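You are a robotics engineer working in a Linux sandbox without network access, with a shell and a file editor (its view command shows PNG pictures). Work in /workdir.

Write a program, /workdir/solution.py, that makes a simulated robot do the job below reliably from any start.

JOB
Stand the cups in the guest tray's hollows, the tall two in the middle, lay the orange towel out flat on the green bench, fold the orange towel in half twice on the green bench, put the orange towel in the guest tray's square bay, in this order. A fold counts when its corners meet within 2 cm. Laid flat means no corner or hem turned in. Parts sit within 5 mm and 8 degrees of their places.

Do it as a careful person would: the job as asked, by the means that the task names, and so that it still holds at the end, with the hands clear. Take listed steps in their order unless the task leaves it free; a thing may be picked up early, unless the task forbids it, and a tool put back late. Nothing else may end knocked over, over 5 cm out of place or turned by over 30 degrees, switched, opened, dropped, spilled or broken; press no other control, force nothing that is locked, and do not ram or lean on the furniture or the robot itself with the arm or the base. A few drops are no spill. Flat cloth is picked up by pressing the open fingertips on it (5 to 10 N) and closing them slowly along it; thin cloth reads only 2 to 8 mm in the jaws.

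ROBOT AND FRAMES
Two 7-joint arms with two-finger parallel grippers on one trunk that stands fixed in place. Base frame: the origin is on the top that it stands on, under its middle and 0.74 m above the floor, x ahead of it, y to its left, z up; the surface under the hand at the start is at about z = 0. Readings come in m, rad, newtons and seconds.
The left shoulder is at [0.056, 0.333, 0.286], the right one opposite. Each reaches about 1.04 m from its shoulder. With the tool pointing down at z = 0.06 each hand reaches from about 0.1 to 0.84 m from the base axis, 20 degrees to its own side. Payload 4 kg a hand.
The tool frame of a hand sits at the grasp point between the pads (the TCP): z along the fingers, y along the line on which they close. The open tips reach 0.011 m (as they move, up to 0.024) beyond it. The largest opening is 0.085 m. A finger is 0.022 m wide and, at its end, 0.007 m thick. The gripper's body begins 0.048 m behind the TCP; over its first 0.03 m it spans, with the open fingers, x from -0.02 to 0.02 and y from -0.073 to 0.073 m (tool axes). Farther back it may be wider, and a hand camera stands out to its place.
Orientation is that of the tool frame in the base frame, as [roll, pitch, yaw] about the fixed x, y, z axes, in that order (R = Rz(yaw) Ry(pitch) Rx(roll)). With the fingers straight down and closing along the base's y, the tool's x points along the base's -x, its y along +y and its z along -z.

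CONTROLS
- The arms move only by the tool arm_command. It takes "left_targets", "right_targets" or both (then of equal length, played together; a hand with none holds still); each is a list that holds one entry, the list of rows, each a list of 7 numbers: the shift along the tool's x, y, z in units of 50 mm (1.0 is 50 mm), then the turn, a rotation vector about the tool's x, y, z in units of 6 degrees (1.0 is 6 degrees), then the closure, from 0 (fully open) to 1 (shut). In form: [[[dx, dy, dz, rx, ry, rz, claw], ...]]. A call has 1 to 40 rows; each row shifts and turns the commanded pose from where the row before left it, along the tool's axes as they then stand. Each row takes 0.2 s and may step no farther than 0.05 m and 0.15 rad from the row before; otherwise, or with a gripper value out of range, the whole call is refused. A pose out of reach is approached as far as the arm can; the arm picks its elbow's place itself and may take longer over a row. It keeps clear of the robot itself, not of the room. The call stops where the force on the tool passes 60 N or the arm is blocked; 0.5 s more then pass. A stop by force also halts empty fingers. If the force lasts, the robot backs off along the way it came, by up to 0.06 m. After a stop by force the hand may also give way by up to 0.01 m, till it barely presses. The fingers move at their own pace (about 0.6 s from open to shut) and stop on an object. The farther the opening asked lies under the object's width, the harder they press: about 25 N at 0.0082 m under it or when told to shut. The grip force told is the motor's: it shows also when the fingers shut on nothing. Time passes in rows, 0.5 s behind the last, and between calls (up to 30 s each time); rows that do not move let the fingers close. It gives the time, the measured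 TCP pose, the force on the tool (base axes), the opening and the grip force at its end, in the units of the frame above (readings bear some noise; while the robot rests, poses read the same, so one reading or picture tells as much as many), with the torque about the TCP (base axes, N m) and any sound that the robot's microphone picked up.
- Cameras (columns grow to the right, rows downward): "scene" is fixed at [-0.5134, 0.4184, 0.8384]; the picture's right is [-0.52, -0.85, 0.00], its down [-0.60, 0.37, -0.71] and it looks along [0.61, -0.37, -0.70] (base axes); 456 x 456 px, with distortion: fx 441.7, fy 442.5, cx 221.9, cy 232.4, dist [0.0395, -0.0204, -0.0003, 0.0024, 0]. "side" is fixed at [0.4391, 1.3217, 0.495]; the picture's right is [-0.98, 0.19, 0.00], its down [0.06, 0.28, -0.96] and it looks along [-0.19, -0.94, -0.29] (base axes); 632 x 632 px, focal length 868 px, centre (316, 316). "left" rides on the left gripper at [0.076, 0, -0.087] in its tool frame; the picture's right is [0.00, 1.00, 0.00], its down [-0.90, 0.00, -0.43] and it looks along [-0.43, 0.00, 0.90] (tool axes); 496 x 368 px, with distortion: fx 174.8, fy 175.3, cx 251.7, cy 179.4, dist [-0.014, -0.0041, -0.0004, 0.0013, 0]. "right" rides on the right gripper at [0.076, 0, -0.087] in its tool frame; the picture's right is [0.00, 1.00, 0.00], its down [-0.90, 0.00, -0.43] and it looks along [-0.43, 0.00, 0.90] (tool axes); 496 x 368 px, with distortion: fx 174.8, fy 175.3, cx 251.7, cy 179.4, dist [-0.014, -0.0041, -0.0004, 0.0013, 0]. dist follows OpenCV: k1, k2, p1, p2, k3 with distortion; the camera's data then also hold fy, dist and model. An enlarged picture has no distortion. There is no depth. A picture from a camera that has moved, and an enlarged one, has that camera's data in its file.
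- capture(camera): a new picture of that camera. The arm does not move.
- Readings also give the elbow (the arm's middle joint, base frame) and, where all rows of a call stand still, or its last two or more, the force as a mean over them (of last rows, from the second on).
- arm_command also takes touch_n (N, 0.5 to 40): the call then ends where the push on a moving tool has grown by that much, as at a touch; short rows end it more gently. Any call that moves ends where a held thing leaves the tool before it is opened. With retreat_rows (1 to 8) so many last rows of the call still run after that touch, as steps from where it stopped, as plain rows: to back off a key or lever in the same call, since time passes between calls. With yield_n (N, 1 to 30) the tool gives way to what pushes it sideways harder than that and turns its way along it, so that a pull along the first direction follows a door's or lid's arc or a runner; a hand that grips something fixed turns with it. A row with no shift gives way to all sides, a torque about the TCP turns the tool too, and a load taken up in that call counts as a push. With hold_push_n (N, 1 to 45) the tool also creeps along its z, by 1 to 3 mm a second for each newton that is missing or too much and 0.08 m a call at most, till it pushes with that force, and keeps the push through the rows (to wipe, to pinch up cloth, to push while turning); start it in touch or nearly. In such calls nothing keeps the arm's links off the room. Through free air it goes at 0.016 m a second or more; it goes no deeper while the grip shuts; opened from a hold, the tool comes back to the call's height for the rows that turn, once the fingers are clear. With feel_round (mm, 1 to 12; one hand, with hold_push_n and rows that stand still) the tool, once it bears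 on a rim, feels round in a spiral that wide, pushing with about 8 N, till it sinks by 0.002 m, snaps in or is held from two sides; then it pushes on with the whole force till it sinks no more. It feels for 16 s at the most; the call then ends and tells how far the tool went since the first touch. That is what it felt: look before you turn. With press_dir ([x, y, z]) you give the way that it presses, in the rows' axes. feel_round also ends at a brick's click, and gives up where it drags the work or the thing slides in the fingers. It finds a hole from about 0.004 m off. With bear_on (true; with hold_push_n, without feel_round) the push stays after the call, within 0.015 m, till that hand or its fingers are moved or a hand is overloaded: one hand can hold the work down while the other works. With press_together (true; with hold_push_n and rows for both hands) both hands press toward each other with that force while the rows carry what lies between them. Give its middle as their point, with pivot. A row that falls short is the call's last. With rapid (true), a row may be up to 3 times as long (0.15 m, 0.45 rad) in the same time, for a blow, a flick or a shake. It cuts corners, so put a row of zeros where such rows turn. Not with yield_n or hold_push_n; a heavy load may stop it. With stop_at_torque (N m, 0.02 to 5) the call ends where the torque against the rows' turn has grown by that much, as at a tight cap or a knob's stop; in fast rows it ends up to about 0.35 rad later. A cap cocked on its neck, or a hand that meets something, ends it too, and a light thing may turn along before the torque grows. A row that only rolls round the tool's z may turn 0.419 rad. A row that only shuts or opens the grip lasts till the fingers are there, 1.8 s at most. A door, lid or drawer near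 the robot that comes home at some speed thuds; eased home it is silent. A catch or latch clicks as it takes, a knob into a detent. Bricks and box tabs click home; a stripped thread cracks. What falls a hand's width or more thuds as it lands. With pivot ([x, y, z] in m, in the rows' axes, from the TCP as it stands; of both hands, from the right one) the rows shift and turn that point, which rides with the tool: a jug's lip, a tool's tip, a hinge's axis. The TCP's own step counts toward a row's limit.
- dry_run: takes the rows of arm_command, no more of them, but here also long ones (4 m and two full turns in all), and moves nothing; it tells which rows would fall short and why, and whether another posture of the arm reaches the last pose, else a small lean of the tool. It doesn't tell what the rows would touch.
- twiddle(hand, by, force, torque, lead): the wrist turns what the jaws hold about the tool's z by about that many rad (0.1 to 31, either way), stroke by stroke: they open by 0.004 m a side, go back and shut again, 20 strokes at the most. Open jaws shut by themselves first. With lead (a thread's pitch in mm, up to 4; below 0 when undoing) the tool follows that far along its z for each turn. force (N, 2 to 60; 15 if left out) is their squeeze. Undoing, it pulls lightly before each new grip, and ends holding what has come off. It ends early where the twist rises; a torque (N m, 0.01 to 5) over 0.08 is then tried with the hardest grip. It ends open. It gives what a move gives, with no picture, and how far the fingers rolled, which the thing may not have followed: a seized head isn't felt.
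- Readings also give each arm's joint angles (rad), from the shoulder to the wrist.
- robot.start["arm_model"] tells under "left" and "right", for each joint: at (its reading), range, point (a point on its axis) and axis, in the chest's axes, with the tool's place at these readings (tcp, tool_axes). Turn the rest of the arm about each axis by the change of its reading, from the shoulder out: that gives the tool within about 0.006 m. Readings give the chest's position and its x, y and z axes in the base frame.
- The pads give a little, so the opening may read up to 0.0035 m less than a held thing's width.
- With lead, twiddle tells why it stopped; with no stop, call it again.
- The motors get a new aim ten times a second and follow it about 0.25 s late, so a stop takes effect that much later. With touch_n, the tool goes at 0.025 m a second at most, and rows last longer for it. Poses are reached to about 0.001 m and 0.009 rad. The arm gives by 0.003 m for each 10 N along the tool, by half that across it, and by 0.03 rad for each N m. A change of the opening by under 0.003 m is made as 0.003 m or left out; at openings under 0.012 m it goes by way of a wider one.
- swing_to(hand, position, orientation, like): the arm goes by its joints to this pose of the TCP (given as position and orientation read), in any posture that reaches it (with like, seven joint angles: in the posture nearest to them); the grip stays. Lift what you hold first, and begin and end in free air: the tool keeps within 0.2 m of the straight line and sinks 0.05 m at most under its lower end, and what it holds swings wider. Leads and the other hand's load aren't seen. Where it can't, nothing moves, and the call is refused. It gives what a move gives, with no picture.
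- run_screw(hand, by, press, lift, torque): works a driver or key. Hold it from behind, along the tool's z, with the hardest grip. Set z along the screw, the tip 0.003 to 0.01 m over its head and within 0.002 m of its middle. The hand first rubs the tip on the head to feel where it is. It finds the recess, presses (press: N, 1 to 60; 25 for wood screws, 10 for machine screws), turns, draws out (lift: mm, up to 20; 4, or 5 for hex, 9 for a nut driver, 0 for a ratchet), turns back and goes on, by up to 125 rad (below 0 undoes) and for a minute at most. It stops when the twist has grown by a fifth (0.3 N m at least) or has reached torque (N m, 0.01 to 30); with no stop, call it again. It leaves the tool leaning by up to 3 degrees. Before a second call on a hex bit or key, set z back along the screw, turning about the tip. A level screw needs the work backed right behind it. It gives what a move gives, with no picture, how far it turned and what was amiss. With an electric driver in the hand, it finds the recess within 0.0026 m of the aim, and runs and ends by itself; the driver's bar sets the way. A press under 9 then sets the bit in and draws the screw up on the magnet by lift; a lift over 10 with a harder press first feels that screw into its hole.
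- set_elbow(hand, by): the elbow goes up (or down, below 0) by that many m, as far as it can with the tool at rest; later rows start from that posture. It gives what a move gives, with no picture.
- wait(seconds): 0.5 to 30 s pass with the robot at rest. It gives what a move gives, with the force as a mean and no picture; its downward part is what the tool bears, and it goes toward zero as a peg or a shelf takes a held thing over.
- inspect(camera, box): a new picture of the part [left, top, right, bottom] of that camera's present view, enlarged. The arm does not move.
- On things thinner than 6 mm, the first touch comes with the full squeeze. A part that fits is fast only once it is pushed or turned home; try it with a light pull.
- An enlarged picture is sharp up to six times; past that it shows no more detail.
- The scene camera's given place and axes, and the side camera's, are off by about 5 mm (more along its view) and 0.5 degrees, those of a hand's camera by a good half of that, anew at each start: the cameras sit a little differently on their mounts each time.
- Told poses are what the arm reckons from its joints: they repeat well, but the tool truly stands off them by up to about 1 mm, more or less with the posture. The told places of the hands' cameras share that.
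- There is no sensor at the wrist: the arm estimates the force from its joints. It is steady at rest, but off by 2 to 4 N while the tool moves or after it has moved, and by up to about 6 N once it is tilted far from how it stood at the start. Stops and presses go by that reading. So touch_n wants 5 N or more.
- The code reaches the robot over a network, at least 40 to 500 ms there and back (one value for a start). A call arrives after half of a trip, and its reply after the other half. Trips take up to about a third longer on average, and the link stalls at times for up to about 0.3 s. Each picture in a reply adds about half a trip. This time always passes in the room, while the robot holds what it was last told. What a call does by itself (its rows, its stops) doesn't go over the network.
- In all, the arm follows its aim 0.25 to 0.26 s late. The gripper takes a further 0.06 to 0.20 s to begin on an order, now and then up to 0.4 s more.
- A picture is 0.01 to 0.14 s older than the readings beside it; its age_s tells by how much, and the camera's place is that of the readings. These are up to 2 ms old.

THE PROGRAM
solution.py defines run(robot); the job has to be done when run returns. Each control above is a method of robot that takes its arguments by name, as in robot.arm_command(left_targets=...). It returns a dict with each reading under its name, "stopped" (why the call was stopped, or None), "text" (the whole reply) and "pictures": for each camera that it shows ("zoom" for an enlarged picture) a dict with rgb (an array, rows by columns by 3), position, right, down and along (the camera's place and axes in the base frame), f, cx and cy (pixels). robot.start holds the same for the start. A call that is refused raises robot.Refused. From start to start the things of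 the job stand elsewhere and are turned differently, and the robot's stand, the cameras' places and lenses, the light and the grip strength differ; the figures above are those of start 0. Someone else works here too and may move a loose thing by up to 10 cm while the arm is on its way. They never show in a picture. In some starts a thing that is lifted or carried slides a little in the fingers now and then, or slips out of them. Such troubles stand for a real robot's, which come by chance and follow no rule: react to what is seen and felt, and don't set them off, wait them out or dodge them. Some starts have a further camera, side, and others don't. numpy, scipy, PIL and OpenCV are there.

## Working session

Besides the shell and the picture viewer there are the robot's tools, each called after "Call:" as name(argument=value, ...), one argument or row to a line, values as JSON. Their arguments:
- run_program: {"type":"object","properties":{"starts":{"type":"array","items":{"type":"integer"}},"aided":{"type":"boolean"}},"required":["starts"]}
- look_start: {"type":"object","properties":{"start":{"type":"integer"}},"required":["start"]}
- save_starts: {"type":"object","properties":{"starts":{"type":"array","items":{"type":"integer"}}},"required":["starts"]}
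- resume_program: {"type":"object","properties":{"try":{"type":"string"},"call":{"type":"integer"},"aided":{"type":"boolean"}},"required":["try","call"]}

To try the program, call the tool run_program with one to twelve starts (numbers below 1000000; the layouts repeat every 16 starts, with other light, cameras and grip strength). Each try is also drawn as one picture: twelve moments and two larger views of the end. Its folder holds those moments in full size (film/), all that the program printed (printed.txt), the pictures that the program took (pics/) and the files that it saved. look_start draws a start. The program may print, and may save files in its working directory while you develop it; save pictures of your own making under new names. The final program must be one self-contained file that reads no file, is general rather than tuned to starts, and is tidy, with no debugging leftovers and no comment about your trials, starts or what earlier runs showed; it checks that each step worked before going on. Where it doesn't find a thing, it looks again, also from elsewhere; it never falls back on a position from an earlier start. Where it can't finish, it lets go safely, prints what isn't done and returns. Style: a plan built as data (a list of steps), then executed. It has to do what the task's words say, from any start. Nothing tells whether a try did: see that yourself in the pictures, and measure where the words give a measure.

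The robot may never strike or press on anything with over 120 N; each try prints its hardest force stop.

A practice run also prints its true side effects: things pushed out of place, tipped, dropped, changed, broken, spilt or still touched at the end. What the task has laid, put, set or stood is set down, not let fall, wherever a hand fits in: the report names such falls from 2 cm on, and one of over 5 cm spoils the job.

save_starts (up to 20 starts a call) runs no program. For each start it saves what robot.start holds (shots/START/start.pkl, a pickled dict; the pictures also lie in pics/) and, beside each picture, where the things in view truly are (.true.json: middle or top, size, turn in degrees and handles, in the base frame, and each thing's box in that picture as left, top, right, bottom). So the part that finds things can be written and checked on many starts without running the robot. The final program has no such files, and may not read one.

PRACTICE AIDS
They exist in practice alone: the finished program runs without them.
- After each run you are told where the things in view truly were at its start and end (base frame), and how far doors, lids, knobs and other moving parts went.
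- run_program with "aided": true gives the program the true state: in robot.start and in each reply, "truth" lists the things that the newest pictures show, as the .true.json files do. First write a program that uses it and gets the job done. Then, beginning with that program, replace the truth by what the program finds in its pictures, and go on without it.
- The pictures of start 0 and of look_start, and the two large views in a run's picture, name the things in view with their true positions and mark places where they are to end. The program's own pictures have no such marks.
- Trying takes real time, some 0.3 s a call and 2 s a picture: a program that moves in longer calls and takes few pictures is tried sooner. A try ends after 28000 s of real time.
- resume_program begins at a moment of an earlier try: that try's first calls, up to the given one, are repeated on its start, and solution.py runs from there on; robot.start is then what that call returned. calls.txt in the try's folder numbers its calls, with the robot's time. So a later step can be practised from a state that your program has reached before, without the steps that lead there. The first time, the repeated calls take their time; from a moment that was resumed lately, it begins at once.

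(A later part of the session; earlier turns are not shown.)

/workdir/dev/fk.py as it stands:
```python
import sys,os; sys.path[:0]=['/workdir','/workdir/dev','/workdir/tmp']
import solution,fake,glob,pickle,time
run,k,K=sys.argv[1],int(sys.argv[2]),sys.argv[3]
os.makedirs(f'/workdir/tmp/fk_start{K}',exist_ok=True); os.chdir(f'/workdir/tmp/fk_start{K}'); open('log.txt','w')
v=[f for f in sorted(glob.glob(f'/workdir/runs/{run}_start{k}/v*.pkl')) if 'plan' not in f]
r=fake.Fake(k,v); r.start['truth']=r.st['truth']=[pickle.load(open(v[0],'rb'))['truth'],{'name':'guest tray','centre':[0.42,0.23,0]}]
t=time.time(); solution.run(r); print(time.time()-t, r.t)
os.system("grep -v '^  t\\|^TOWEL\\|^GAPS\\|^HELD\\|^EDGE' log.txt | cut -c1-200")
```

```bash
cd /workdir && cat src/30_outline.py src/40_cloth.py
```

```text
# ---------------------------------------------------------------- seeing the towel

TOWEL_SIDE = 0.275


class Outline:
    """The towel's outline on a top view, counter-clockwise in steps of 2 mm."""

    def __init__(self, view, mask):
        self.view, self.mask = view, mask
        self.area = mask.sum() * view.cell ** 2
        self.centre = view.grid[mask].mean(axis=0)
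        self.whole = not (ndimage.binary_dilation(mask, iterations=3) & ~ndimage.binary_erosion(view.seen)).any()
        contours, _ = cv2.findContours(mask.astype(np.uint8), cv2.RETR_EXTERNAL, cv2.CHAIN_APPROX_NONE)
        line = view.place(max(contours, key=len)[:, 0, ::-1])
        if cv2.contourArea(line.astype(np.float32), True) < 0:
            line = line[::-1]
        line = ndimage.gaussian_filter1d(line, 1.0, axis=0, mode="wrap")
        line = np.vstack([line, line[:1]])
        run = np.concatenate([[0], np.cumsum(np.linalg.norm(np.diff(line, axis=0), axis=1))])
        self.line = np.stack([np.interp(np.arange(0, run[-1], 0.002), run, line[:, k]) for k in (0, 1)], axis=1)

    def angles(self, steps):
        """The inner angle at each point of the outline, between the points so many steps before and after."""
        ahead, behind = np.roll(self.line, -steps, 0) - self.line, np.roll(self.line, steps, 0) - self.line
        return (np.arctan2(behind[:, 1], behind[:, 0]) - np.arctan2(ahead[:, 1], ahead[:, 0])) % (2 * np.pi)

    def tips(self):
        """Indices of the points where the outline comes to a tip."""
        angle = (self.angles(7) + self.angles(14)) / 2
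        sharpest = ndimage.minimum_filter1d(angle, 21, mode="wrap")
        return np.flatnonzero((angle == sharpest) & (angle < np.radians(140)))

    def inward(self, index):
        near = self.line[np.arange(index - 16, index + 17) % len(self.line)]
        return unit(near.mean(axis=0) - self.line[index])

    def stretch(self, first, last):
        return self.line[np.arange(first, first + (last - first) % len(self.line) + 1) % len(self.line)]

    @cached_property
    def quad(self):
        return fit_quad(self.line)

    @cached_property
    def corners(self):
        """The points of the outline that are nearest to the quad's corners."""
        return self.line[np.linalg.norm(self.line[:, None] - self.quad, axis=-1).argmin(axis=0)]

    @property
    def sides(self):
        return np.linalg.norm(np.roll(self.corners, -1, 0) - self.corners, axis=1)

    @property
    def lacks(self):
        """For each corner of the quad, how far short of it the cloth ends."""
        return np.linalg.norm(self.corners - self.quad, axis=1)

    def cover(self, points):
        """The share of each row of points that lies on cloth."""
        return self.view.value(self.mask, points).mean(axis=-1)


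def find_towel(view, tray):
    """The outline of the largest orange patch on the bench or the tray, or None. The wood is near that colour, so over
    the tray only a full orange counts."""
    strong = opened((view.red > 0.45) & (view.yellow > 0.1) & view.seen, max(1, round(0.004 / view.cell)))
    weak = (view.red > 0.24) & (view.yellow > -0.05) & view.seen
    wood = tray.covers(view.grid, 0.012)
    weak &= ~wood | (ndimage.binary_dilation(strong, disc(max(1, round(0.003 / view.cell)))) & (view.red > 0.42))
    ground = wood | (np.abs(view.red - view.yellow) < 0.12) & (np.abs(view.red) < 0.12)
    labels, count = ndimage.label(opened(weak, 1))
    seeds = np.bincount(labels[strong], minlength=count + 1)[1:] * view.cell ** 2
    for label in 1 + np.argsort(-seeds)[:np.sum(seeds > 0.003)]:
        mask = ndimage.binary_fill_holes(labels == label)
        round_it = (cv2.dilate(np.uint8(mask), disc(round(0.015 / view.cell))) > 0) & ~mask & view.seen
        if ground[round_it].mean() > 0.4:
            return Outline(view, mask)
    return None


TOWEL_VANTAGES = ((0.42, -0.12), (0.4, 0.15), (0.35, -0.35), (0.25, -0.05), (0.45, 0.4))


def towel_from(job, spot, half, z):
    """The towel's outline in an enlarged picture round this spot, or None."""
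    job.rig.look_from(np.array([min(spot[0] + 0.02, 0.5), max(spot[1], -0.15)]), 0.33, 0.7)
    picture = job.rig.close_up(square(spot, half, 0.0))
    towel = find_towel(TopView(picture, spot, half + 0.03, z), job.tray)
    if towel and towel.area < 0.035 and not job.folds:
        return find_towel(TopView(picture, spot, half + 0.03, 0.012), job.tray)
    return towel


def look_at_towel(job):
    """Take the towel's whole outline: where it was left, or else wherever it is found."""
    z = 0.002 + 0.002 * job.folds
    for spot, half in [job.towel_left] * bool(job.towel_left) + [(np.array(spot), 0.32) for spot in TOWEL_VANTAGES]:
        towel = towel_from(job, spot, half, z)
        for _ in range(2):
            if towel and (half > 0.25 or not towel.whole):
                half = 0.2
                towel = towel_from(job, towel.centre, half, z)
        if towel and towel.whole:
            job.towel, job.towel_left = towel, (towel.centre, 0.2)
            seen_towel(job)  # DEV
            return
    raise Trouble("the towel is nowhere to be seen")


def rank_edges(outline):
    """Pairs of tips, likeliest first, that may be the two ends of one hem."""
    tips, angle = outline.tips(), outline.angles(14)
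    ranked = []
    for first, last in permutations(tips, 2):
        a, b = outline.line[first], outline.line[last]
        between, span = outline.stretch(first, last), dist(a, b)
        if span < 0.15 or 0.002 * len(between) > 1.6 * span:
            continue
        inward = (between - a) @ leftward(unit(b - a))
        crooked = 0.5 * np.abs(inward).mean() + 2.5 * np.maximum(inward, 0).mean()
        blunt = sum(max(0.0, angle[i] - np.radians(95)) for i in (first, last))
        misfit = max(0.4 * (TOWEL_SIDE - span), 2 * (span - TOWEL_SIDE - 0.008), 0)
        ranked.append((crooked + 0.03 * blunt + misfit, first, last))
    return sorted(ranked)


def fit_quad(line):
    """The four corners, counter-clockwise, where straight lines along an outline's four sides meet."""
    corners = cv2.boxPoints(cv2.minAreaRect((1000 * line).astype(np.float32))).astype(float) / 1000
    if cv2.contourArea(corners.astype(np.float32), True) < 0:
        corners = corners[::-1]
    for band in (0.03, 0.012, 0.006):
        sides = []
        for a, b in zip(corners, np.roll(corners, -1, 0)):
            along = (line - a) @ unit(b - a) / dist(a, b)
            near = line[(along > 0.12) & (along < 0.88) & (np.abs((line - a) @ leftward(unit(b - a))) < band)]
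            if len(near) < 10:
                near = np.array([a, b])
            dx, dy, x, y = cv2.fitLine((1000 * near).astype(np.float32), cv2.DIST_L1, 0, 0.01, 0.001).ravel()
            sides.append([-dy, dx, (dx * y - dy * x) / 1000])
        sides = np.array(sides, float)
        corners = np.array([np.linalg.lstsq(sides[[k - 1, k], :2], sides[[k - 1, k], 2], rcond=None)[0] for k in range(4)])
    return corners

# ---------------------------------------------------------------- handling cloth

LAYER = 0.0012                       # thickness of one layer of the towel
PRESS = 0.003                        # how far under the touch the fingertips aim, for about 6 N
CLOSING = 0.007                      # how far the jaws close in one row of a pinch


def together(ways, index):
    return {h: way[index] for h, way in ways.items()}


def press_on(rig, poses, layers, depth):
    """Bring the fingertips down on so many layers of cloth; gives the poses that press `depth` under the touch."""
    rig.approach({h: p.but(z=0.1) for h, p in poses.items()})
    rig.move({h: [p.but(z=layers * LAYER + above) for above in (0.018, 0.006, -0.0027)] for h, p in poses.items()}, pressing=True)
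    return {h: p.but(z=rig.read_pose(h).z - depth) for h, p in poses.items()}


def pinch(rig, grips, stays, layers=1, depth=PRESS, closing=CLOSING):
    """Press the open fingertips on the cloth and close them along it; gives the hands that then hold it.
    `stays` points to the finger that stays in place, or is zero where both move."""
    rows = round(max(p.opening for p in grips.values()) / closing)
    ways = {}
    for h, start in press_on(rig, grips, layers, depth).items():
        shut = start.shifted(stays[h] * start.opening / 2).but(opening=0.0)
        ways[h] = ([start.blend(shut, f) for f in np.linspace(0, 1, rows + 1)]
                   + [shut.shifted(up=up) for up in (depth, depth + 0.002, 0.01, 0.025)])
    rig.move(ways)
    note('HELD', [rig.width(h) for h in grips]); show(rig, 'pinched')  # DEV
    return [h for h in grips if holds(rig, h, layers)]


def holds(rig, hand, layers=1):
    return rig.width(hand) > LAYER * (layers - 0.6)


def smooth_out(rig, openings, stays, layers=1):
    """Let go with the fingertips pressed on the cloth, which draws the pinched ridge flat."""
    rows = max(4, round(max(openings.values()) / 0.009))
    ways = {}
    for h, opening in openings.items():
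        shut = rig.pose[h].but(z=layers * LAYER - 0.0012)
        apart = shut.shifted(-stays[h] * opening / 2).but(opening=opening)
        ways[h] = [shut.blend(apart, f) for f in np.linspace(0, 1, rows + 1)] + [apart.shifted(up=up) for up in (0.002, 0.02, 0.08)]
    rig.move(ways)
    show(rig, 'released')  # DEV


def inner_fingers(grips):
    """For each hand, the way to its finger that is nearer to the other hand."""
    middle = np.mean([p.xy for p in grips.values()], axis=0)
    across = {h: leftward(toward(p.heading)) for h, p in grips.items()}
    return {h: across[h] * np.sign(across[h] @ (middle - p.xy)) for h, p in grips.items()}


def both_fingers(grips):
    return {h: np.zeros(2) for h in grips}
```

```bash
cd /workdir && cat src/45_spread.py src/50_fold.py src/60_plan.py
```

```text
# ---------------------------------------------------------------- laying the towel flat

PINCH = 0.035                        # opening of the jaws for a pinch of one layer
HANG = 0.305                         # height from which the towel hangs free by an edge
HANG_BY_CORNER = 0.41
LAYING = ((0.0, 0.275), (0.02, 0.254), (0.085, 0.236), (0.135, 0.19), (0.305, 0.016), (0.325, 0.006))  # run, height


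def spots_near(outline, index, heading):
    """Grips near a tip of the outline that have cloth under and between both fingers, with their costs."""
    pad = np.array(list(product((-0.009, -0.003, 0.003, 0.009), (PINCH / 2 + 0.002, PINCH / 2 + 0.008))))
    between = np.array(list(product((-0.009, 0, 0.009), np.linspace(-PINCH / 2, PINCH / 2, 7))))
    offsets = 0.003 * np.array(list(product(range(-18, 19), repeat=2)))
    places = outline.line[index] + offsets[np.argsort(np.linalg.norm(offsets, axis=1))]
    spots = []
    for turn in np.radians(range(-60, 61, 15)):
        axes = np.array([toward(heading + turn), leftward(toward(heading + turn))])
        covered = [outline.cover(places[:, None] + part @ axes) for part in (between, pad, -pad)]
        good = places[(covered[0] > 0.95) & (covered[1] > 0.7) & (covered[2] > 0.7)]
        spots += [(dist(place, outline.line[index]) + 0.006 * abs(turn), Pose(place, 0.0, heading + turn, PINCH))
                  for place in good[:81:40]]
    return sorted(spots, key=lambda spot: spot[0])


@dataclass
class Edge:
    """An edge of the towel to lift it by: the outline's points at its ends, by hand."""
    outline: Outline
    ends: dict
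    inward: np.ndarray
    clean: bool

    @property
    def middle(self):
        return self.outline.line[list(self.ends.values())].mean(axis=0)

    @property
    def along(self):
        return unit(self.outline.line[self.ends["left"]] - self.outline.line[self.ends["right"]])

    @property
    def heading(self):
        return bearing(self.along) - np.pi / 2

    @property
    def onward(self):
        """Whether the edge gets laid away from the robot (1) or toward it (-1), so that the same face stays up."""
        return -np.sign(self.inward @ toward(self.heading))

    def spots(self, hand):
        if not self.clean:
            return spots_near(self.outline, self.ends[hand], self.heading)
        end, along = self.outline.line[self.ends[hand]], -SIDE[hand] * self.along
        return [(deeper, Pose(end + (0.032 + deeper) * along + (0.012 + deeper / 2) * self.inward, 0.0, self.heading, PINCH))
                for deeper in (0.0, 0.009, 0.018)]

    def way(self, hand, grip, centre):
        """The poses of one hand: pinch, turn the edge square to the robot, hang, lay down."""
        half = dist(*self.outline.line[list(self.ends.values())]) / 2 - 0.04
        start = centre - [0.2 if self.onward > 0 else -0.165, 0]
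        across = leftward(toward(grip.heading))
        shut = grip.shifted(-SIDE[hand] * np.sign(across @ self.along) * across * PINCH / 2).but(opening=0.0)
        turning = [Pose((1 - f) * self.middle + f * start + SIDE[hand] * half * leftward(toward((1 - f) * self.heading)),
                        0.11 + f * (HANG - 0.11), grip.heading - f * self.heading, 0.0, (1 - f) * grip.lean)
                   for f in np.linspace(0, 1, 4)]
        return [grip, shut] + turning + [turning[-1].shifted([self.onward * run, 0]).but(z=z) for run, z in LAYING]


@dataclass
class Laid:
    """What the hands know of the edge that they laid down last."""
    middle: np.ndarray
    onward: float
    trusted: bool                    # it was a single hem, and laying it once more is worth a try

    def is_same(self, edge):
        return dist(edge.middle, self.middle) < 0.06


def likely_edges(outline, laid):
    """The outline's edges, those first that most likely are one hem from corner to corner."""
    edges = []
    for cost, first, last in rank_edges(outline):
        a, b = outline.line[first], outline.line[last]
        ends = dict(zip(("right", "left"), sorted((first, last), key=lambda i: bearing(outline.line[i] + [0.1, 0]))))
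        edge = Edge(outline, ends, leftward(unit(b - a)), cost < 0.012 and dist(a, b) > 0.25)
        if laid and laid.is_same(edge):
            cost += -0.01 if laid.trusted else 0.04
        edges.append((cost, edge))
    return [edge for _, edge in sorted(edges, key=lambda pair: pair[0])]


def held_apart(ways, span):
    """These ways, with the hands so far apart from the lift on."""
    middles = [(p.xy + q.xy) / 2 for p, q in zip(*ways.values())]
    return {h: way[:2] + [p.but(xy=m + span / 2 * unit(p.xy - m)) for p, m in zip(way[2:], middles[2:])] for h, way in ways.items()}


def plan_spread(rig, edge, centre, allowed):
    """The cheapest pair of ways for this edge that keeps the arms apart, or None."""
    choices = {h: [] for h in HANDS}
    for h in HANDS:
        spots = [spot for spot in edge.spots(h) if allowed(spot[1])][:4]
        for (cost, grip), lean in product(spots, (0, 0.12, -0.12)):
            choices[h] += [(cost + 0.04 * effort, way) for effort, way in rig.fits(h, edge.way(h, grip.but(lean=lean), centre))]
    slack = 0.006 if edge.clean else 0.0
    return rig.easiest_pair(choices, lambda ways: held_apart(ways, dist(ways["left"][1].xy, ways["right"][1].xy) + slack))


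def spread(job, edge, ways):
    """Lift the towel by both ends of an edge, draw that edge taut and lay the towel down, dragging it out."""
    rig, grips = job.rig, together(ways, 0)
    holding = pinch(rig, grips, inner_fingers(grips))
    if len(holding) < 2:
        job.missed += [grips[h].xy for h in HANDS if h not in holding]
        return smooth_out(rig, {h: 0.04 for h in HANDS}, inner_fingers(grips))
    hem = edge.clean and max(rig.width(h) for h in HANDS) < 2.3 * LAYER
    job.towel_left = job.work, 0.2
    again = job.laid is not None and job.laid.is_same(edge)
    job.missed, job.laid = [], Laid((ways["left"][-1].xy + ways["right"][-1].xy) / 2, edge.onward, hem and not again)
    rig.move({h: way[2:6] for h, way in ways.items()}, step=0.035)
    show(rig, 'hang')  # DEV
    if not edge.clean and all(holds(rig, h) for h in HANDS):
        rig.move({h: way[5:6] for h, way in held_apart(ways, 0.29).items()}, step=0.003, touch_n=6)
        ways = held_apart(ways, dist(rig.pose["left"].xy, rig.pose["right"].xy) - 0.002)
        note('SPAN', dist(rig.pose["left"].xy, rig.pose["right"].xy))  # DEV
    holding = [h for h in HANDS if holds(rig, h)]
    if len(holding) == 2:
        rig.move({h: way[6:] for h, way in ways.items()}, step=0.025)
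        smooth_out(rig, {h: PINCH for h in HANDS}, inner_fingers(rig.pose))
    elif holding:
        job.laid = None
        rig.park(OTHER[holding[0]])
        rig.go(holding[0], *held_apart(ways, 0.001)[holding[0]][6:], step=0.025)
        smooth_out(rig, {holding[0]: PINCH}, both_fingers(holding))


def hang_out(job, tips):
    """Lift the towel by its top layer at one of these tips, so that it falls open, and lay it down at length."""
    rig, towel = job.rig, job.towel
    start = job.work - [0.23, 0]
    for index, hand in product(tips, ("right", "left")):
        outward = -towel.inward(index)
        spots = [spot for _, spot in spots_near(towel, index, bearing(outward) + np.pi / 2) if job.allows(spot)]
        if not spots:
            continue
        grip = spots[0].but(opening=PINCH - 0.004)
        shut = grip.but(opening=0.0)
        hanging = shut.but(xy=start, z=HANG_BY_CORNER, heading=grip.heading - wrap(bearing(outward)))
        laying = ((0.02, 0.36), (0.08, 0.32), (0.36, 0.016), (0.38, 0.006))
        way = rig.fit(hand, [grip, shut.but(z=0.2), shut.blend(hanging, 0.5).but(xy=job.work, z=0.36), hanging]
                      + [hanging.shifted([run, 0]).but(z=z) for run, z in laying])
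        if way:
            break
    else:
        raise Trouble("no hand gets to a corner of the towel")
    if pinch(rig, {hand: way[0]}, both_fingers([hand])):
        job.missed, job.laid, job.open_corner, job.towel_left = [], None, None, (job.work, 0.22)
        rig.go(hand, *way[1:], step=0.03)
    else:
        job.missed.append(grip.xy)
    smooth_out(rig, {hand: PINCH}, both_fingers([hand]))


def free_corner(job, corner):
    """Lift a corner that is turned in till it springs open, lay it down outward and stroke it flat."""
    rig, inward = job.rig, unit(job.towel.centre - corner)
    grip = Pose(corner + 0.04 * inward, 0.0, bearing(inward), PINCH)
    way = [grip] + [grip.shifted(run * inward).but(z=z, opening=0.0) for run, z in (
        (0.0, 0.04), (0.004, 0.022), (0.024, 0.003), (-0.012, 0.002), (-0.06, 0.002))]
    fits = [(cost, h, poses) for h in HANDS for cost, poses in rig.fits(h, way)]
    if not fits:
        raise Trouble("no hand gets to the towel's corner")
    _, hand, way = min(fits, key=lambda fit: fit[0] + 0.05 * (fit[1] == "right"))
    if pinch(rig, {hand: way[0]}, both_fingers([hand])):
        rig.go(hand, *way[1:-1], step=0.008)
    smooth_out(rig, {hand: PINCH}, both_fingers([hand]))
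    rig.go(hand, way[1].but(z=0.03), way[1].but(z=0.003), way[-1], way[-1].but(z=0.05), step=0.012)


def lies_flat(job):
    """Whether the towel shows its full square. The more it has been handled, the more waviness is let pass."""
    towel, slack = job.towel, min(max(job.passes - 4, 0) / 5, 1.0)
    return (towel.area > 0.0715 - 0.001 * slack and towel.lacks.max() < 0.009 + 0.004 * slack
            and towel.sides.min() > 0.26 - 0.008 * slack)


def flatten(job):
    """One go at the towel: free a corner if no more is amiss, else spread it by an edge, else shake it out by a corner."""
    towel, job.folds = job.towel, 0
    job.passes += 1
    job.idle = 0 if towel.area > job.most_seen + 0.003 else job.idle + 1
    job.most_seen = max(job.most_seen, towel.area)
    if towel.area > 0.0705 and 0.009 < towel.lacks.max() < 0.032 and job.freed < 2:
        job.freed, job.idle = job.freed + 1, 0
        note('FREE')  # DEV
        return free_corner(job, towel.corners[towel.lacks.argmax()])
    job.freed = 0
    if towel.area > 0.024 or job.open_corner is None:
        for edge in likely_edges(towel, job.laid) if job.idle < 3 or job.missed else []:
            ways = plan_spread(job.rig, edge, job.work, job.allows)
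            if ways:
                job.open_corner = None
                seen_plan(job, edge, ways)  # DEV
                return spread(job, edge, ways)
    sharpness = towel.angles(14) if job.open_corner is None else np.linalg.norm(towel.line - job.open_corner, axis=1)
    job.most_seen = 0.0
    note('HANGOUT')  # DEV
    hang_out(job, sorted(towel.tips(), key=lambda index: sharpness[index]))

# ---------------------------------------------------------------- folding the towel

AHEAD, LEFT = np.eye(2)
BITE = 0.036                         # how far inside a hem the finger that pins the cloth comes down
CLEAR = 0.014                        # how far outside it the finger that sweeps it up does
ARC = 0.057                          # how high a hem rises over the ends of its way
FOLDING = ((0.2, 0.132), (0.17, 0.116), (0.12, 0.102), (0.06, 0.054), (0.02, 0.02), (0.0, 0.012))  # run to go, height


def from_side(quad, way):
    """The quad's corners, starting with those of the side that faces this way."""
    return np.roll(quad, -np.argmax((quad + np.roll(quad, -1, 0)) @ way), 0)


def hem_grip(point, inward, layers):
    """Open jaws astride a hem, one finger on the cloth and the other, a little lower, on the bench."""
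    opening = BITE + CLEAR
    return Pose(point + inward * (BITE - opening / 2), 0.0, bearing(inward) + np.pi / 2, opening, roll=-layers * 0.001 / opening)


def let_fall(rig, hands, way, wipe, opening=0.03):
    """Open the jaws, and wipe what they held over toward `way` with the finger that is behind it."""
    apart = {h: rig.pose[h].shifted(way * 0.003).but(opening=opening) for h in hands}
    rig.move({h: [rig.pose[h].blend(p, 0.5), p, p, p.shifted(way * wipe, 0.004), p.shifted(way * wipe).but(z=0.06),
                  p.shifted(way * wipe).but(z=0.11)] for h, p in apart.items()}, step=0.015)


def fold_once(job):
    """Both hands lift the middle line till the halves hang side by side, and lay them down together."""
    rig, way = job.rig, AHEAD * (job.laid.onward if job.laid else -1)
    a, b, c, d = from_side(job.towel.quad, -LEFT)
    ends = {"right": (a + b) / 2, "left": (c + d) / 2}
    line = unit(ends["left"] - ends["right"])
    back = leftward(line) * np.sign(leftward(line) @ -way)
    crease, ways = job.work + 0.065 * way, {}
    for h in HANDS:
        grip = Pose(ends[h] - SIDE[h] * 0.02 * line + 0.004 * back, 0.0, bearing(line), 0.036)
        last = Pose(crease + SIDE[h] * (dist(*ends.values()) / 2 - 0.02) * LEFT, 0.0, np.pi / 2, 0.0)
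        laying = [last.shifted(-way * run).but(z=z) for run, z in FOLDING]
        ways[h] = [grip, grip.but(opening=0.0).blend(laying[0], 0.3).but(z=0.08)] + laying + [laying[-1].shifted(0.04 * way)]
    ways = rig.fit_all(ways)
    if len(pinch(rig, together(ways, 0), both_fingers(HANDS))) < 2:
        return smooth_out(rig, {h: 0.04 for h in HANDS}, both_fingers(HANDS))
    job.folds, job.laid, job.towel_left = 1, Laid(crease, way[0], False), (job.work, 0.18)
    rig.move({h: poses[1:3] for h, poses in ways.items()}, step=0.025)
    rig.move({h: poses[3:-1] for h, poses in ways.items()}, step=0.02)
    let_fall(rig, ways, way, 0.035)


def fold_again(job):
    """The left hand turns the strip's end that is near the tray over onto its far end, like a page."""
    rig, share = job.rig, 0.5 + 0.1 * job.laid.onward
    a, b, c, d = from_side(job.towel.quad, LEFT)
    inward, outward = leftward(unit(b - a)), leftward(unit(c - d))
    grip = hem_grip(a + share * (b - a), inward, 2)
    start = grip.shifted(inward * grip.opening / 2).but(z=0.02, opening=0.0)
    end = Pose((c + d) / 2 + (share - 0.5) * dist(a, b) * unit(c - d) - outward * (BITE + 0.01), 0.016,
               grip.heading + wrap(bearing(outward) - bearing(inward)), 0.0)
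    arc = [start.blend(end, (1 - np.cos(t)) / 2).shifted(up=ARC * np.sin(t)) for t in np.linspace(0, np.pi, 17)[1:]]
    stroke = [end.shifted(outward * run).but(z=z) for run, z in ((-0.035, 0.08), (-0.035, 0.03), (-0.035, 0.012), (0.04, 0.009), (0.04, 0.08))]
    way = rig.fit_all({"left": [grip] + arc + stroke})["left"]
    if not pinch(rig, {"left": way[0]}, {"left": inward}, 2):
        rig.go("left", rig.pose["left"].but(z=0.01))
        return let_fall(rig, ["left"], -inward, 0.03)
    job.folds, job.open_corner = 2, c if job.laid.onward > 0 else d
    job.towel_left = (a + b + 3 * c + 3 * d) / 8, 0.14
    rig.go("left", *way[1:-len(stroke)], step=0.02)
    gaps(rig, 'laid')  # DEV
    let_fall(rig, ["left"], 0 * outward, 0.0)
    rig.go("left", *way[-len(stroke):], step=0.015)


def carry_to_bay(job):
    """Take the packet by its fold and draw it over the tray's rim into the bay."""
    rig, quad = job.rig, job.towel.quad
    way = max(TRAY_SIDES @ job.tray.axes, key=lambda side: side @ LEFT)
    a, b, c, d = from_side(quad, way)
    inward = leftward(unit(b - a))
    grip = hem_grip((a + b) / 2, inward, 4)
    lifted = grip.shifted(inward * grip.opening / 2 + 0.02 * way).but(z=0.045, opening=0.0, roll=0.0)
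    end = Pose(job.tray.bay + way * (dist(a + b, c + d) / 4 - 0.029), 0.021, grip.heading + wrap(bearing(-way) - bearing(inward)), 0.0)
    poses = rig.fit_all({"left": [grip, lifted] + [end.shifted(-way * run).but(z=z) for run, z in (
        (0.2, 0.055), (0.08, 0.05), (0.02, 0.027), (0, 0.021))]})["left"]
    if not pinch(rig, {"left": poses[0]}, {"left": inward}, 4):
        rig.go("left", rig.pose["left"].but(z=0.012))
        return let_fall(rig, ["left"], -inward, 0.02)
    job.towel_left = job.tray.bay, 0.14
    gaps(rig, 'pinched')  # DEV
    rig.go("left", *poses[1:], step=0.02)
    gaps(rig, 'laid')  # DEV
    let_fall(rig, ["left"], way, 0.02, 0.026)


def has_size(towel, length, width, over):
    """Whether the outline is a rectangle of this size, none of whose sides is more than `over` too long."""
    excess = np.sort(np.linalg.norm(towel.quad - np.roll(towel.quad, 1, 0), axis=1)) - [width, width, length, length]
    return excess.min() > -0.016 and excess.max() < over


def folded_once(job):
    return job.folds == 1 and has_size(job.towel, TOWEL_SIDE, TOWEL_SIDE / 2, 0.03)


def folded_twice(job):
    return job.folds == 2 and has_size(job.towel, TOWEL_SIDE / 2, TOWEL_SIDE / 2, 0.03)


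def lies_in_bay(job):
    return folded_twice(job) and job.tray.in_bay(job.towel.line, 0.0).all()

# ---------------------------------------------------------------- the plan

class Job:
    """The robot, and what it knows of the things."""

    def __init__(self, robot):
        self.rig = Rig(robot)
        self.tray = None
        self.seated, self.loose = [], []
        self.towel = None            # its outline at the last look
        self.towel_left = None       # middle and half size of the square that it was left in
        self.folds = 0
        self.laid = None
        self.open_corner = None      # where the corners of the folded towel meet
        self.missed = []             # places where a pinch caught nothing
        self.passes = self.idle = self.freed = 0
        self.most_seen = 0.0

    @property
    def work(self):
        """The place on the bench, beside the tray, where the towel is laid out."""
        return np.array([min(0.43, self.tray.centre[0] + 0.04), min(0.0, self.tray.centre[1] - 0.31)])

    def allows(self, grip):
        return not self.tray.covers(grip.xy, 0.03) and all(dist(grip.xy, place) > 0.009 for place in self.missed)


@dataclass(frozen=True)
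class Step:
    name: str
    look: Callable                   # takes in the things
    done: Callable                   # whether they are as the step is to leave them
    act: Callable                    # makes one attempt
    tries: int
    ready: Callable = None           # whether an attempt can start from them; if not, the towel is laid flat anew


LAY_FLAT = Step("lay the towel flat", look_at_towel, lies_flat, flatten, 14)
PLAN = [
    Step("stand the cups in the tray", look_at_cups, lambda job: len(job.seated) == len(HOLLOWS), seat_a_cup, 12),
    LAY_FLAT,
    Step("fold the towel in half", look_at_towel, folded_once, fold_once, 3, lambda job: job.folds == 0 and lies_flat(job)),
    Step("fold it in half again", look_at_towel, folded_twice, fold_again, 3, folded_once),
    Step("put it in the tray's bay", look_at_towel, lies_in_bay, carry_to_bay, 3, folded_twice),
]
RESTARTS = 0


def recover(rig):
    """After a move that went wrong: open the hands, raise them and bring the arms to their usual posture."""
    for h in HANDS:
        try:
            apart = rig.pose[h].but(opening=min(rig.width(h) + 0.016, MAX_OPENING))
            if apart.z < HOVER - 0.005:
                rig.go(h, apart, apart, apart, apart.drawn_back(HOVER))
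            rig.unwind(h)
        except Trouble as trouble:
            print(f"clearing the {h} hand: {trouble}")


def carry_out(job, step, seen):
    """Look and act till the step is done; tells whether it is. `seen` says that the last look still holds."""
    for tries_left in range(step.tries, -1, -1):
        try:
            if not seen:
                step.look(job)
            seen = False
            if step.done(job):
                return True
            if not tries_left or step.ready and not step.ready(job):
                return False
            step.act(job)
        except Trouble as trouble:
            print(f"{step.name}: {trouble}")
            note('TROUBLE', step.name, trouble)  # DEV
            recover(job.rig)
    return False


def run(robot):
    job = Job(robot)
    recover(job.rig)
    index, restarts, last = 0, RESTARTS, None
    while index < len(PLAN):
        step = PLAN[index]
        if carry_out(job, step, seen=last is not None and last.look is step.look):
            note('DONE', step.name)  # DEV
            index, last = index + 1, step
        elif step.ready and restarts:
            index, restarts, last = PLAN.index(LAY_FLAT), restarts - 1, None
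        else:
            break
    recover(job.rig)
    print("not done: " + "; ".join(step.name for step in PLAN[index:]) if index < len(PLAN) else "done")
```

```bash
cd /workdir && cat dev/devhead.py dev/devtail.py dev/mk.sh dev/sum9.py dev/fake.py tmp/fk.py
```

```text
# ---- dev only
import os, time, pickle
def note(*a):
    with open('log.txt','a') as f: print(*[np.round(x,4).tolist() if isinstance(x,np.ndarray) else round(x,4) if isinstance(x,float) else x for x in a],file=f)
def note_reply(rig,control,r):
    if control in('capture','inspect'): return
    ex={k:v for k,v in r.items() if not k.startswith(('left_','right_','chest','left joints','right joints','stopped in')) and k not in('text','t','pictures','truth','stopped')}
    note('  t',r.get('t'),control[:3],*[f"| {h[0]} {np.round(r[h+'_position'],4).tolist()} F{r[h+'_force']} w{r[h+'_width']} g{r[h+'_gripper_force']} ez{r[h+'_elbow'][2]:.2f} q{np.round(r[h+'_joint angles'],1).tolist()}".replace(', ',',') for h in HANDS],str(r['stopped'] or '')[:90],str(ex or '')[:300])
def true_towel(rig):
    t=[t for t in rig.state.get('truth',[]) if t['name']=='orange towel']; return t[0] if t else None
def show(rig,tag=''):
    t=true_towel(rig)
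    if t: note('TOWEL',tag,t['own_corners'],t['lies_open'],t['top_z'])
COUNT=[0]
def save_view(tag,view,marks=(),rig=None,lines=()):
    COUNT[0]+=1
    im=np.ascontiguousarray(np.clip(view.rgb*view.seen[...,None],0,255).astype(np.uint8)[...,::-1])
    px=lambda p:tuple(int(round(v)) for v in ((np.asarray(p[:2])-view.origin)/view.cell)[::-1])
    for p in marks: cv2.circle(im,px(p),4,(255,255,255),1)
    for a,b in lines: cv2.line(im,px(a),px(b),(255,255,0),1)
    t=rig and true_towel(rig)
    if t:
        for p in t['own_corners']: cv2.circle(im,px(p),2,(255,0,0),-1)
    cv2.imwrite(f'v{COUNT[0]:02d}_{tag}.png',im)
    d=dict(view.picture.data); d['truth']=t; d['used']=(view.picture.position,view.picture.axes); d['origin']=view.origin; d['shape']=view.seen.shape
    pickle.dump(d,open(f'v{COUNT[0]:02d}_{tag}.pkl','wb'))
def keep(rig,tag,P):
    COUNT[0]+=1; d=dict(P.data); d['truth']=rig.state.get('truth'); d['pose']=rig.pose['left'].__dict__.copy(); d['mount']=rig.mount; pickle.dump(d,open(f'k{COUNT[0]:02d}_{tag}.pkl','wb'))
def things(rig,tag):
    note('CUPS',tag,[(t['name'][0],t['centre'],t['tilt']) for t in rig.state.get('truth',[]) if 'cup' in t['name'] or t['name']=='guest tray'])
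def gaps(rig,tag,way=np.array([0,1.])):
    t=true_towel(rig)
    if t: C=np.array(t['own_corners']); note('GAPS',tag,'along',np.round(1000*C[:,:2]@way).astype(int),'across',np.round(1000*C[:,:2]@leftward(way)).astype(int),t['lies_open'],t['top_z'],'z',np.round(1000*C[:,2]).astype(int))
def seen_towel(job):
    o,rig=job.towel,job.rig; tag=['s','fold1','fold2'][job.folds] if not job.tray.covers(o.centre,0) else 'bay'; t=true_towel(rig)
    show(rig,tag); save_view(tag,o.view,o.line[o.tips()],rig)
    if tag=='s': note('AREA',o.area,o.sides,o.lacks,t and t['lies_open'])
    else: gaps(rig,{'fold1':'1','fold2':'2'}.get(tag,tag)); note('SIZE',np.round(1000*np.linalg.norm(o.quad-np.roll(o.quad,1,0),axis=1)).astype(int),np.round(1000*o.lacks).astype(int))
    if tag=='bay': note('BAY',np.round(1000*(o.quad.mean(0)-job.tray.bay)).astype(int),t and np.round(1000*(np.array(t['centre'][:2])-job.tray.bay)).astype(int),round(np.degrees(wrap(bearing(o.quad[0]-o.quad[1]+o.quad[3]-o.quad[2]),np.pi/2))))
def seen_plan(job,edge,ways):
    G=together(ways,0); o=job.towel; note('EDGE',edge.clean,job.rig.gap(ways),G); save_view('plan',o.view,[p.xy for p in G.values()],job.rig,[[o.line[i] for i in edge.ends.values()]])
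_run=run
def run(robot):
    try: _run(robot)
    except Exception:
        import traceback; note(traceback.format_exc()); print('failed')
#!/bin/bash
cd /workdir; cat src/10_core.py dev/devhead.py "$@" > solution.py; python3 -m py_compile solution.py && date
import sys,re,ast,numpy as np,glob
run=sys.argv[1]
for d in sorted(glob.glob(f'/workdir/runs/{run}_start*'),key=lambda d:int(d.split('start')[1])):
    out=[d.split('start')[1]+':']; L=open(d+'/log.txt').read().split('\n')
    for l in L:
        if l.startswith('HELD'): out.append('H'+'/'.join(str(round(1e3*x,1)) for x in ast.literal_eval(l[5:])))
        if l.startswith('AREA'):
            m=re.match(r'AREA (\S+) (\[.*?\]) (\[.*?\]) (\S+)',l); out.append(f"A{m[1][3:]}(L{min(ast.literal_eval(m[2]))*1e3:.0f},c{max(ast.literal_eval(m[3]))*1e3:.0f},{m[4]})")
        if l.startswith(('IRON','HANGOUT')): out.append(l.lower())
        if l.startswith('LACK'): out.append(f'lack{max(ast.literal_eval(l[5:]))*1e3:.0f}')
        if l.startswith('VAR'): out.append('\n    '+l)
        m=re.match(r'GAPS (\S+) along (\[.*?\]) across (\[.*?\]) (\S+) (\S+)',l)
        if m:
            C=np.array([ast.literal_eval(m[2]),ast.literal_eval(m[3])]).T; D=np.linalg.norm(C[:,None]-C,axis=-1)
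            g=np.sort(D,axis=1)[:,1].max() if D.max()>150 else D.max(); out.append(f"{m[1]}={g:.0f}"+(f"(z{float(m[5])*1e3:.0f})" if m[1] in('1','2','bay') else ''))
        if l.startswith('BAY'): out.append(l)
        if 'Error' in l or 'Trouble:' in l: out.append('!!'+l[-60:]+' :: '+[x for x in L if x.startswith('  t')][-1][-230:])
    print(*out)
"""A kinematics-free stand-in for the robot, to catch plain bugs before a run."""
import pickle,numpy as np,sys,os,json
from scipy.spatial.transform import Rotation as R
class Refused(Exception): pass
class Fake:
    Refused=Refused
    def __init__(s,k,views=()):
        s.start=pickle.load(open(f'/workdir/shots/{k}/start.pkl','rb')); s.st={k:v for k,v in s.start.items() if k!='pictures'}; s.views=list(views); s.t=0
    def reply(s,**k): return {**s.st,'stopped':None,'text':'','t':round(s.t,1),'pictures':{},**k}
    def arm_command(s,left_targets=None,right_targets=None,**o):
        if left_targets and right_targets: assert len(left_targets[0])==len(right_targets[0])
        for h,T in(('left',left_targets),('right',right_targets)):
            if not T: continue
            assert 1<=len(T[0])<=40
            p=np.array(s.st[h+'_position']); A=R.from_euler('xyz',s.st[h+'_orientation'])
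            for n,r in enumerate(T[0]):
                if o.get('touch_n') and n>4: break
                assert np.linalg.norm(r[:3])<=1.0 and np.linalg.norm(r[3:6])*np.radians(6)<=0.15,(r,)
                p=p+A.apply(np.array(r[:3])*0.05); y0=A.as_euler('ZYX')[0]; A=A*R.from_rotvec(np.radians(6)*np.array(r[3:6]))
            s.st[h+'_position']=p.tolist(); s.st[h+'_orientation']=A.as_euler('xyz').tolist(); s.st[h+'_width']=max(0.085*(1-r[6]),0.009); q=list(s.st[h+'_joint angles']); q[4]=0
            sd=1 if h=='left' else -1; hd=np.arctan2(*(-A.as_matrix()[1::-1,0])); q[6]=np.pi-(sd*(hd-np.arctan2(p[1]-0.33*sd,p[0]-0.06)))%(2*np.pi); s.st[h+'_joint angles']=q
        s.t+=0.2*len((left_targets or right_targets)[0])+0.5
        return s.reply(stopped='touch' if o.get('touch_n') else None)
    def set_elbow(s,**k): return s.reply()
    def wait(s,**k): return s.reply()
    def swing_to(s,hand,position,orientation,like): s.st[hand+'_position']=position; s.st[hand+'_orientation']=orientation; s.st[hand+'_joint angles']=like; return s.reply()
    def capture(s,camera): return s.reply(pictures={camera:s.start['pictures'][camera]})
    def inspect(s,camera,box):
        d=pickle.load(open(s.views.pop(0),'rb'))
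        if d.get('truth'): s.st['truth']=[d['truth']]
        return s.reply(pictures={'zoom':d})
import sys,os,time; sys.path[:0]=['/workdir','/workdir/dev','/workdir/tmp']
import solution,fake,truth
os.makedirs('/workdir/tmp/fk_start5',exist_ok=True); os.chdir('/workdir/tmp/fk_start5'); open('log.txt','w')
class F(fake.Fake):
    def inspect(s,camera,box): return s.reply(pictures={'zoom':s.start['pictures']['left']})
    def arm_command(s,**k): k.pop('touch_n',None); return super().arm_command(**k)
r=F(5); r.start['truth']=r.st['truth']=truth.truth(5); solution.run(r); os.system("grep -v '^  t\\|^CUPS' log.txt | cut -c1-200"); print(r.t)
```

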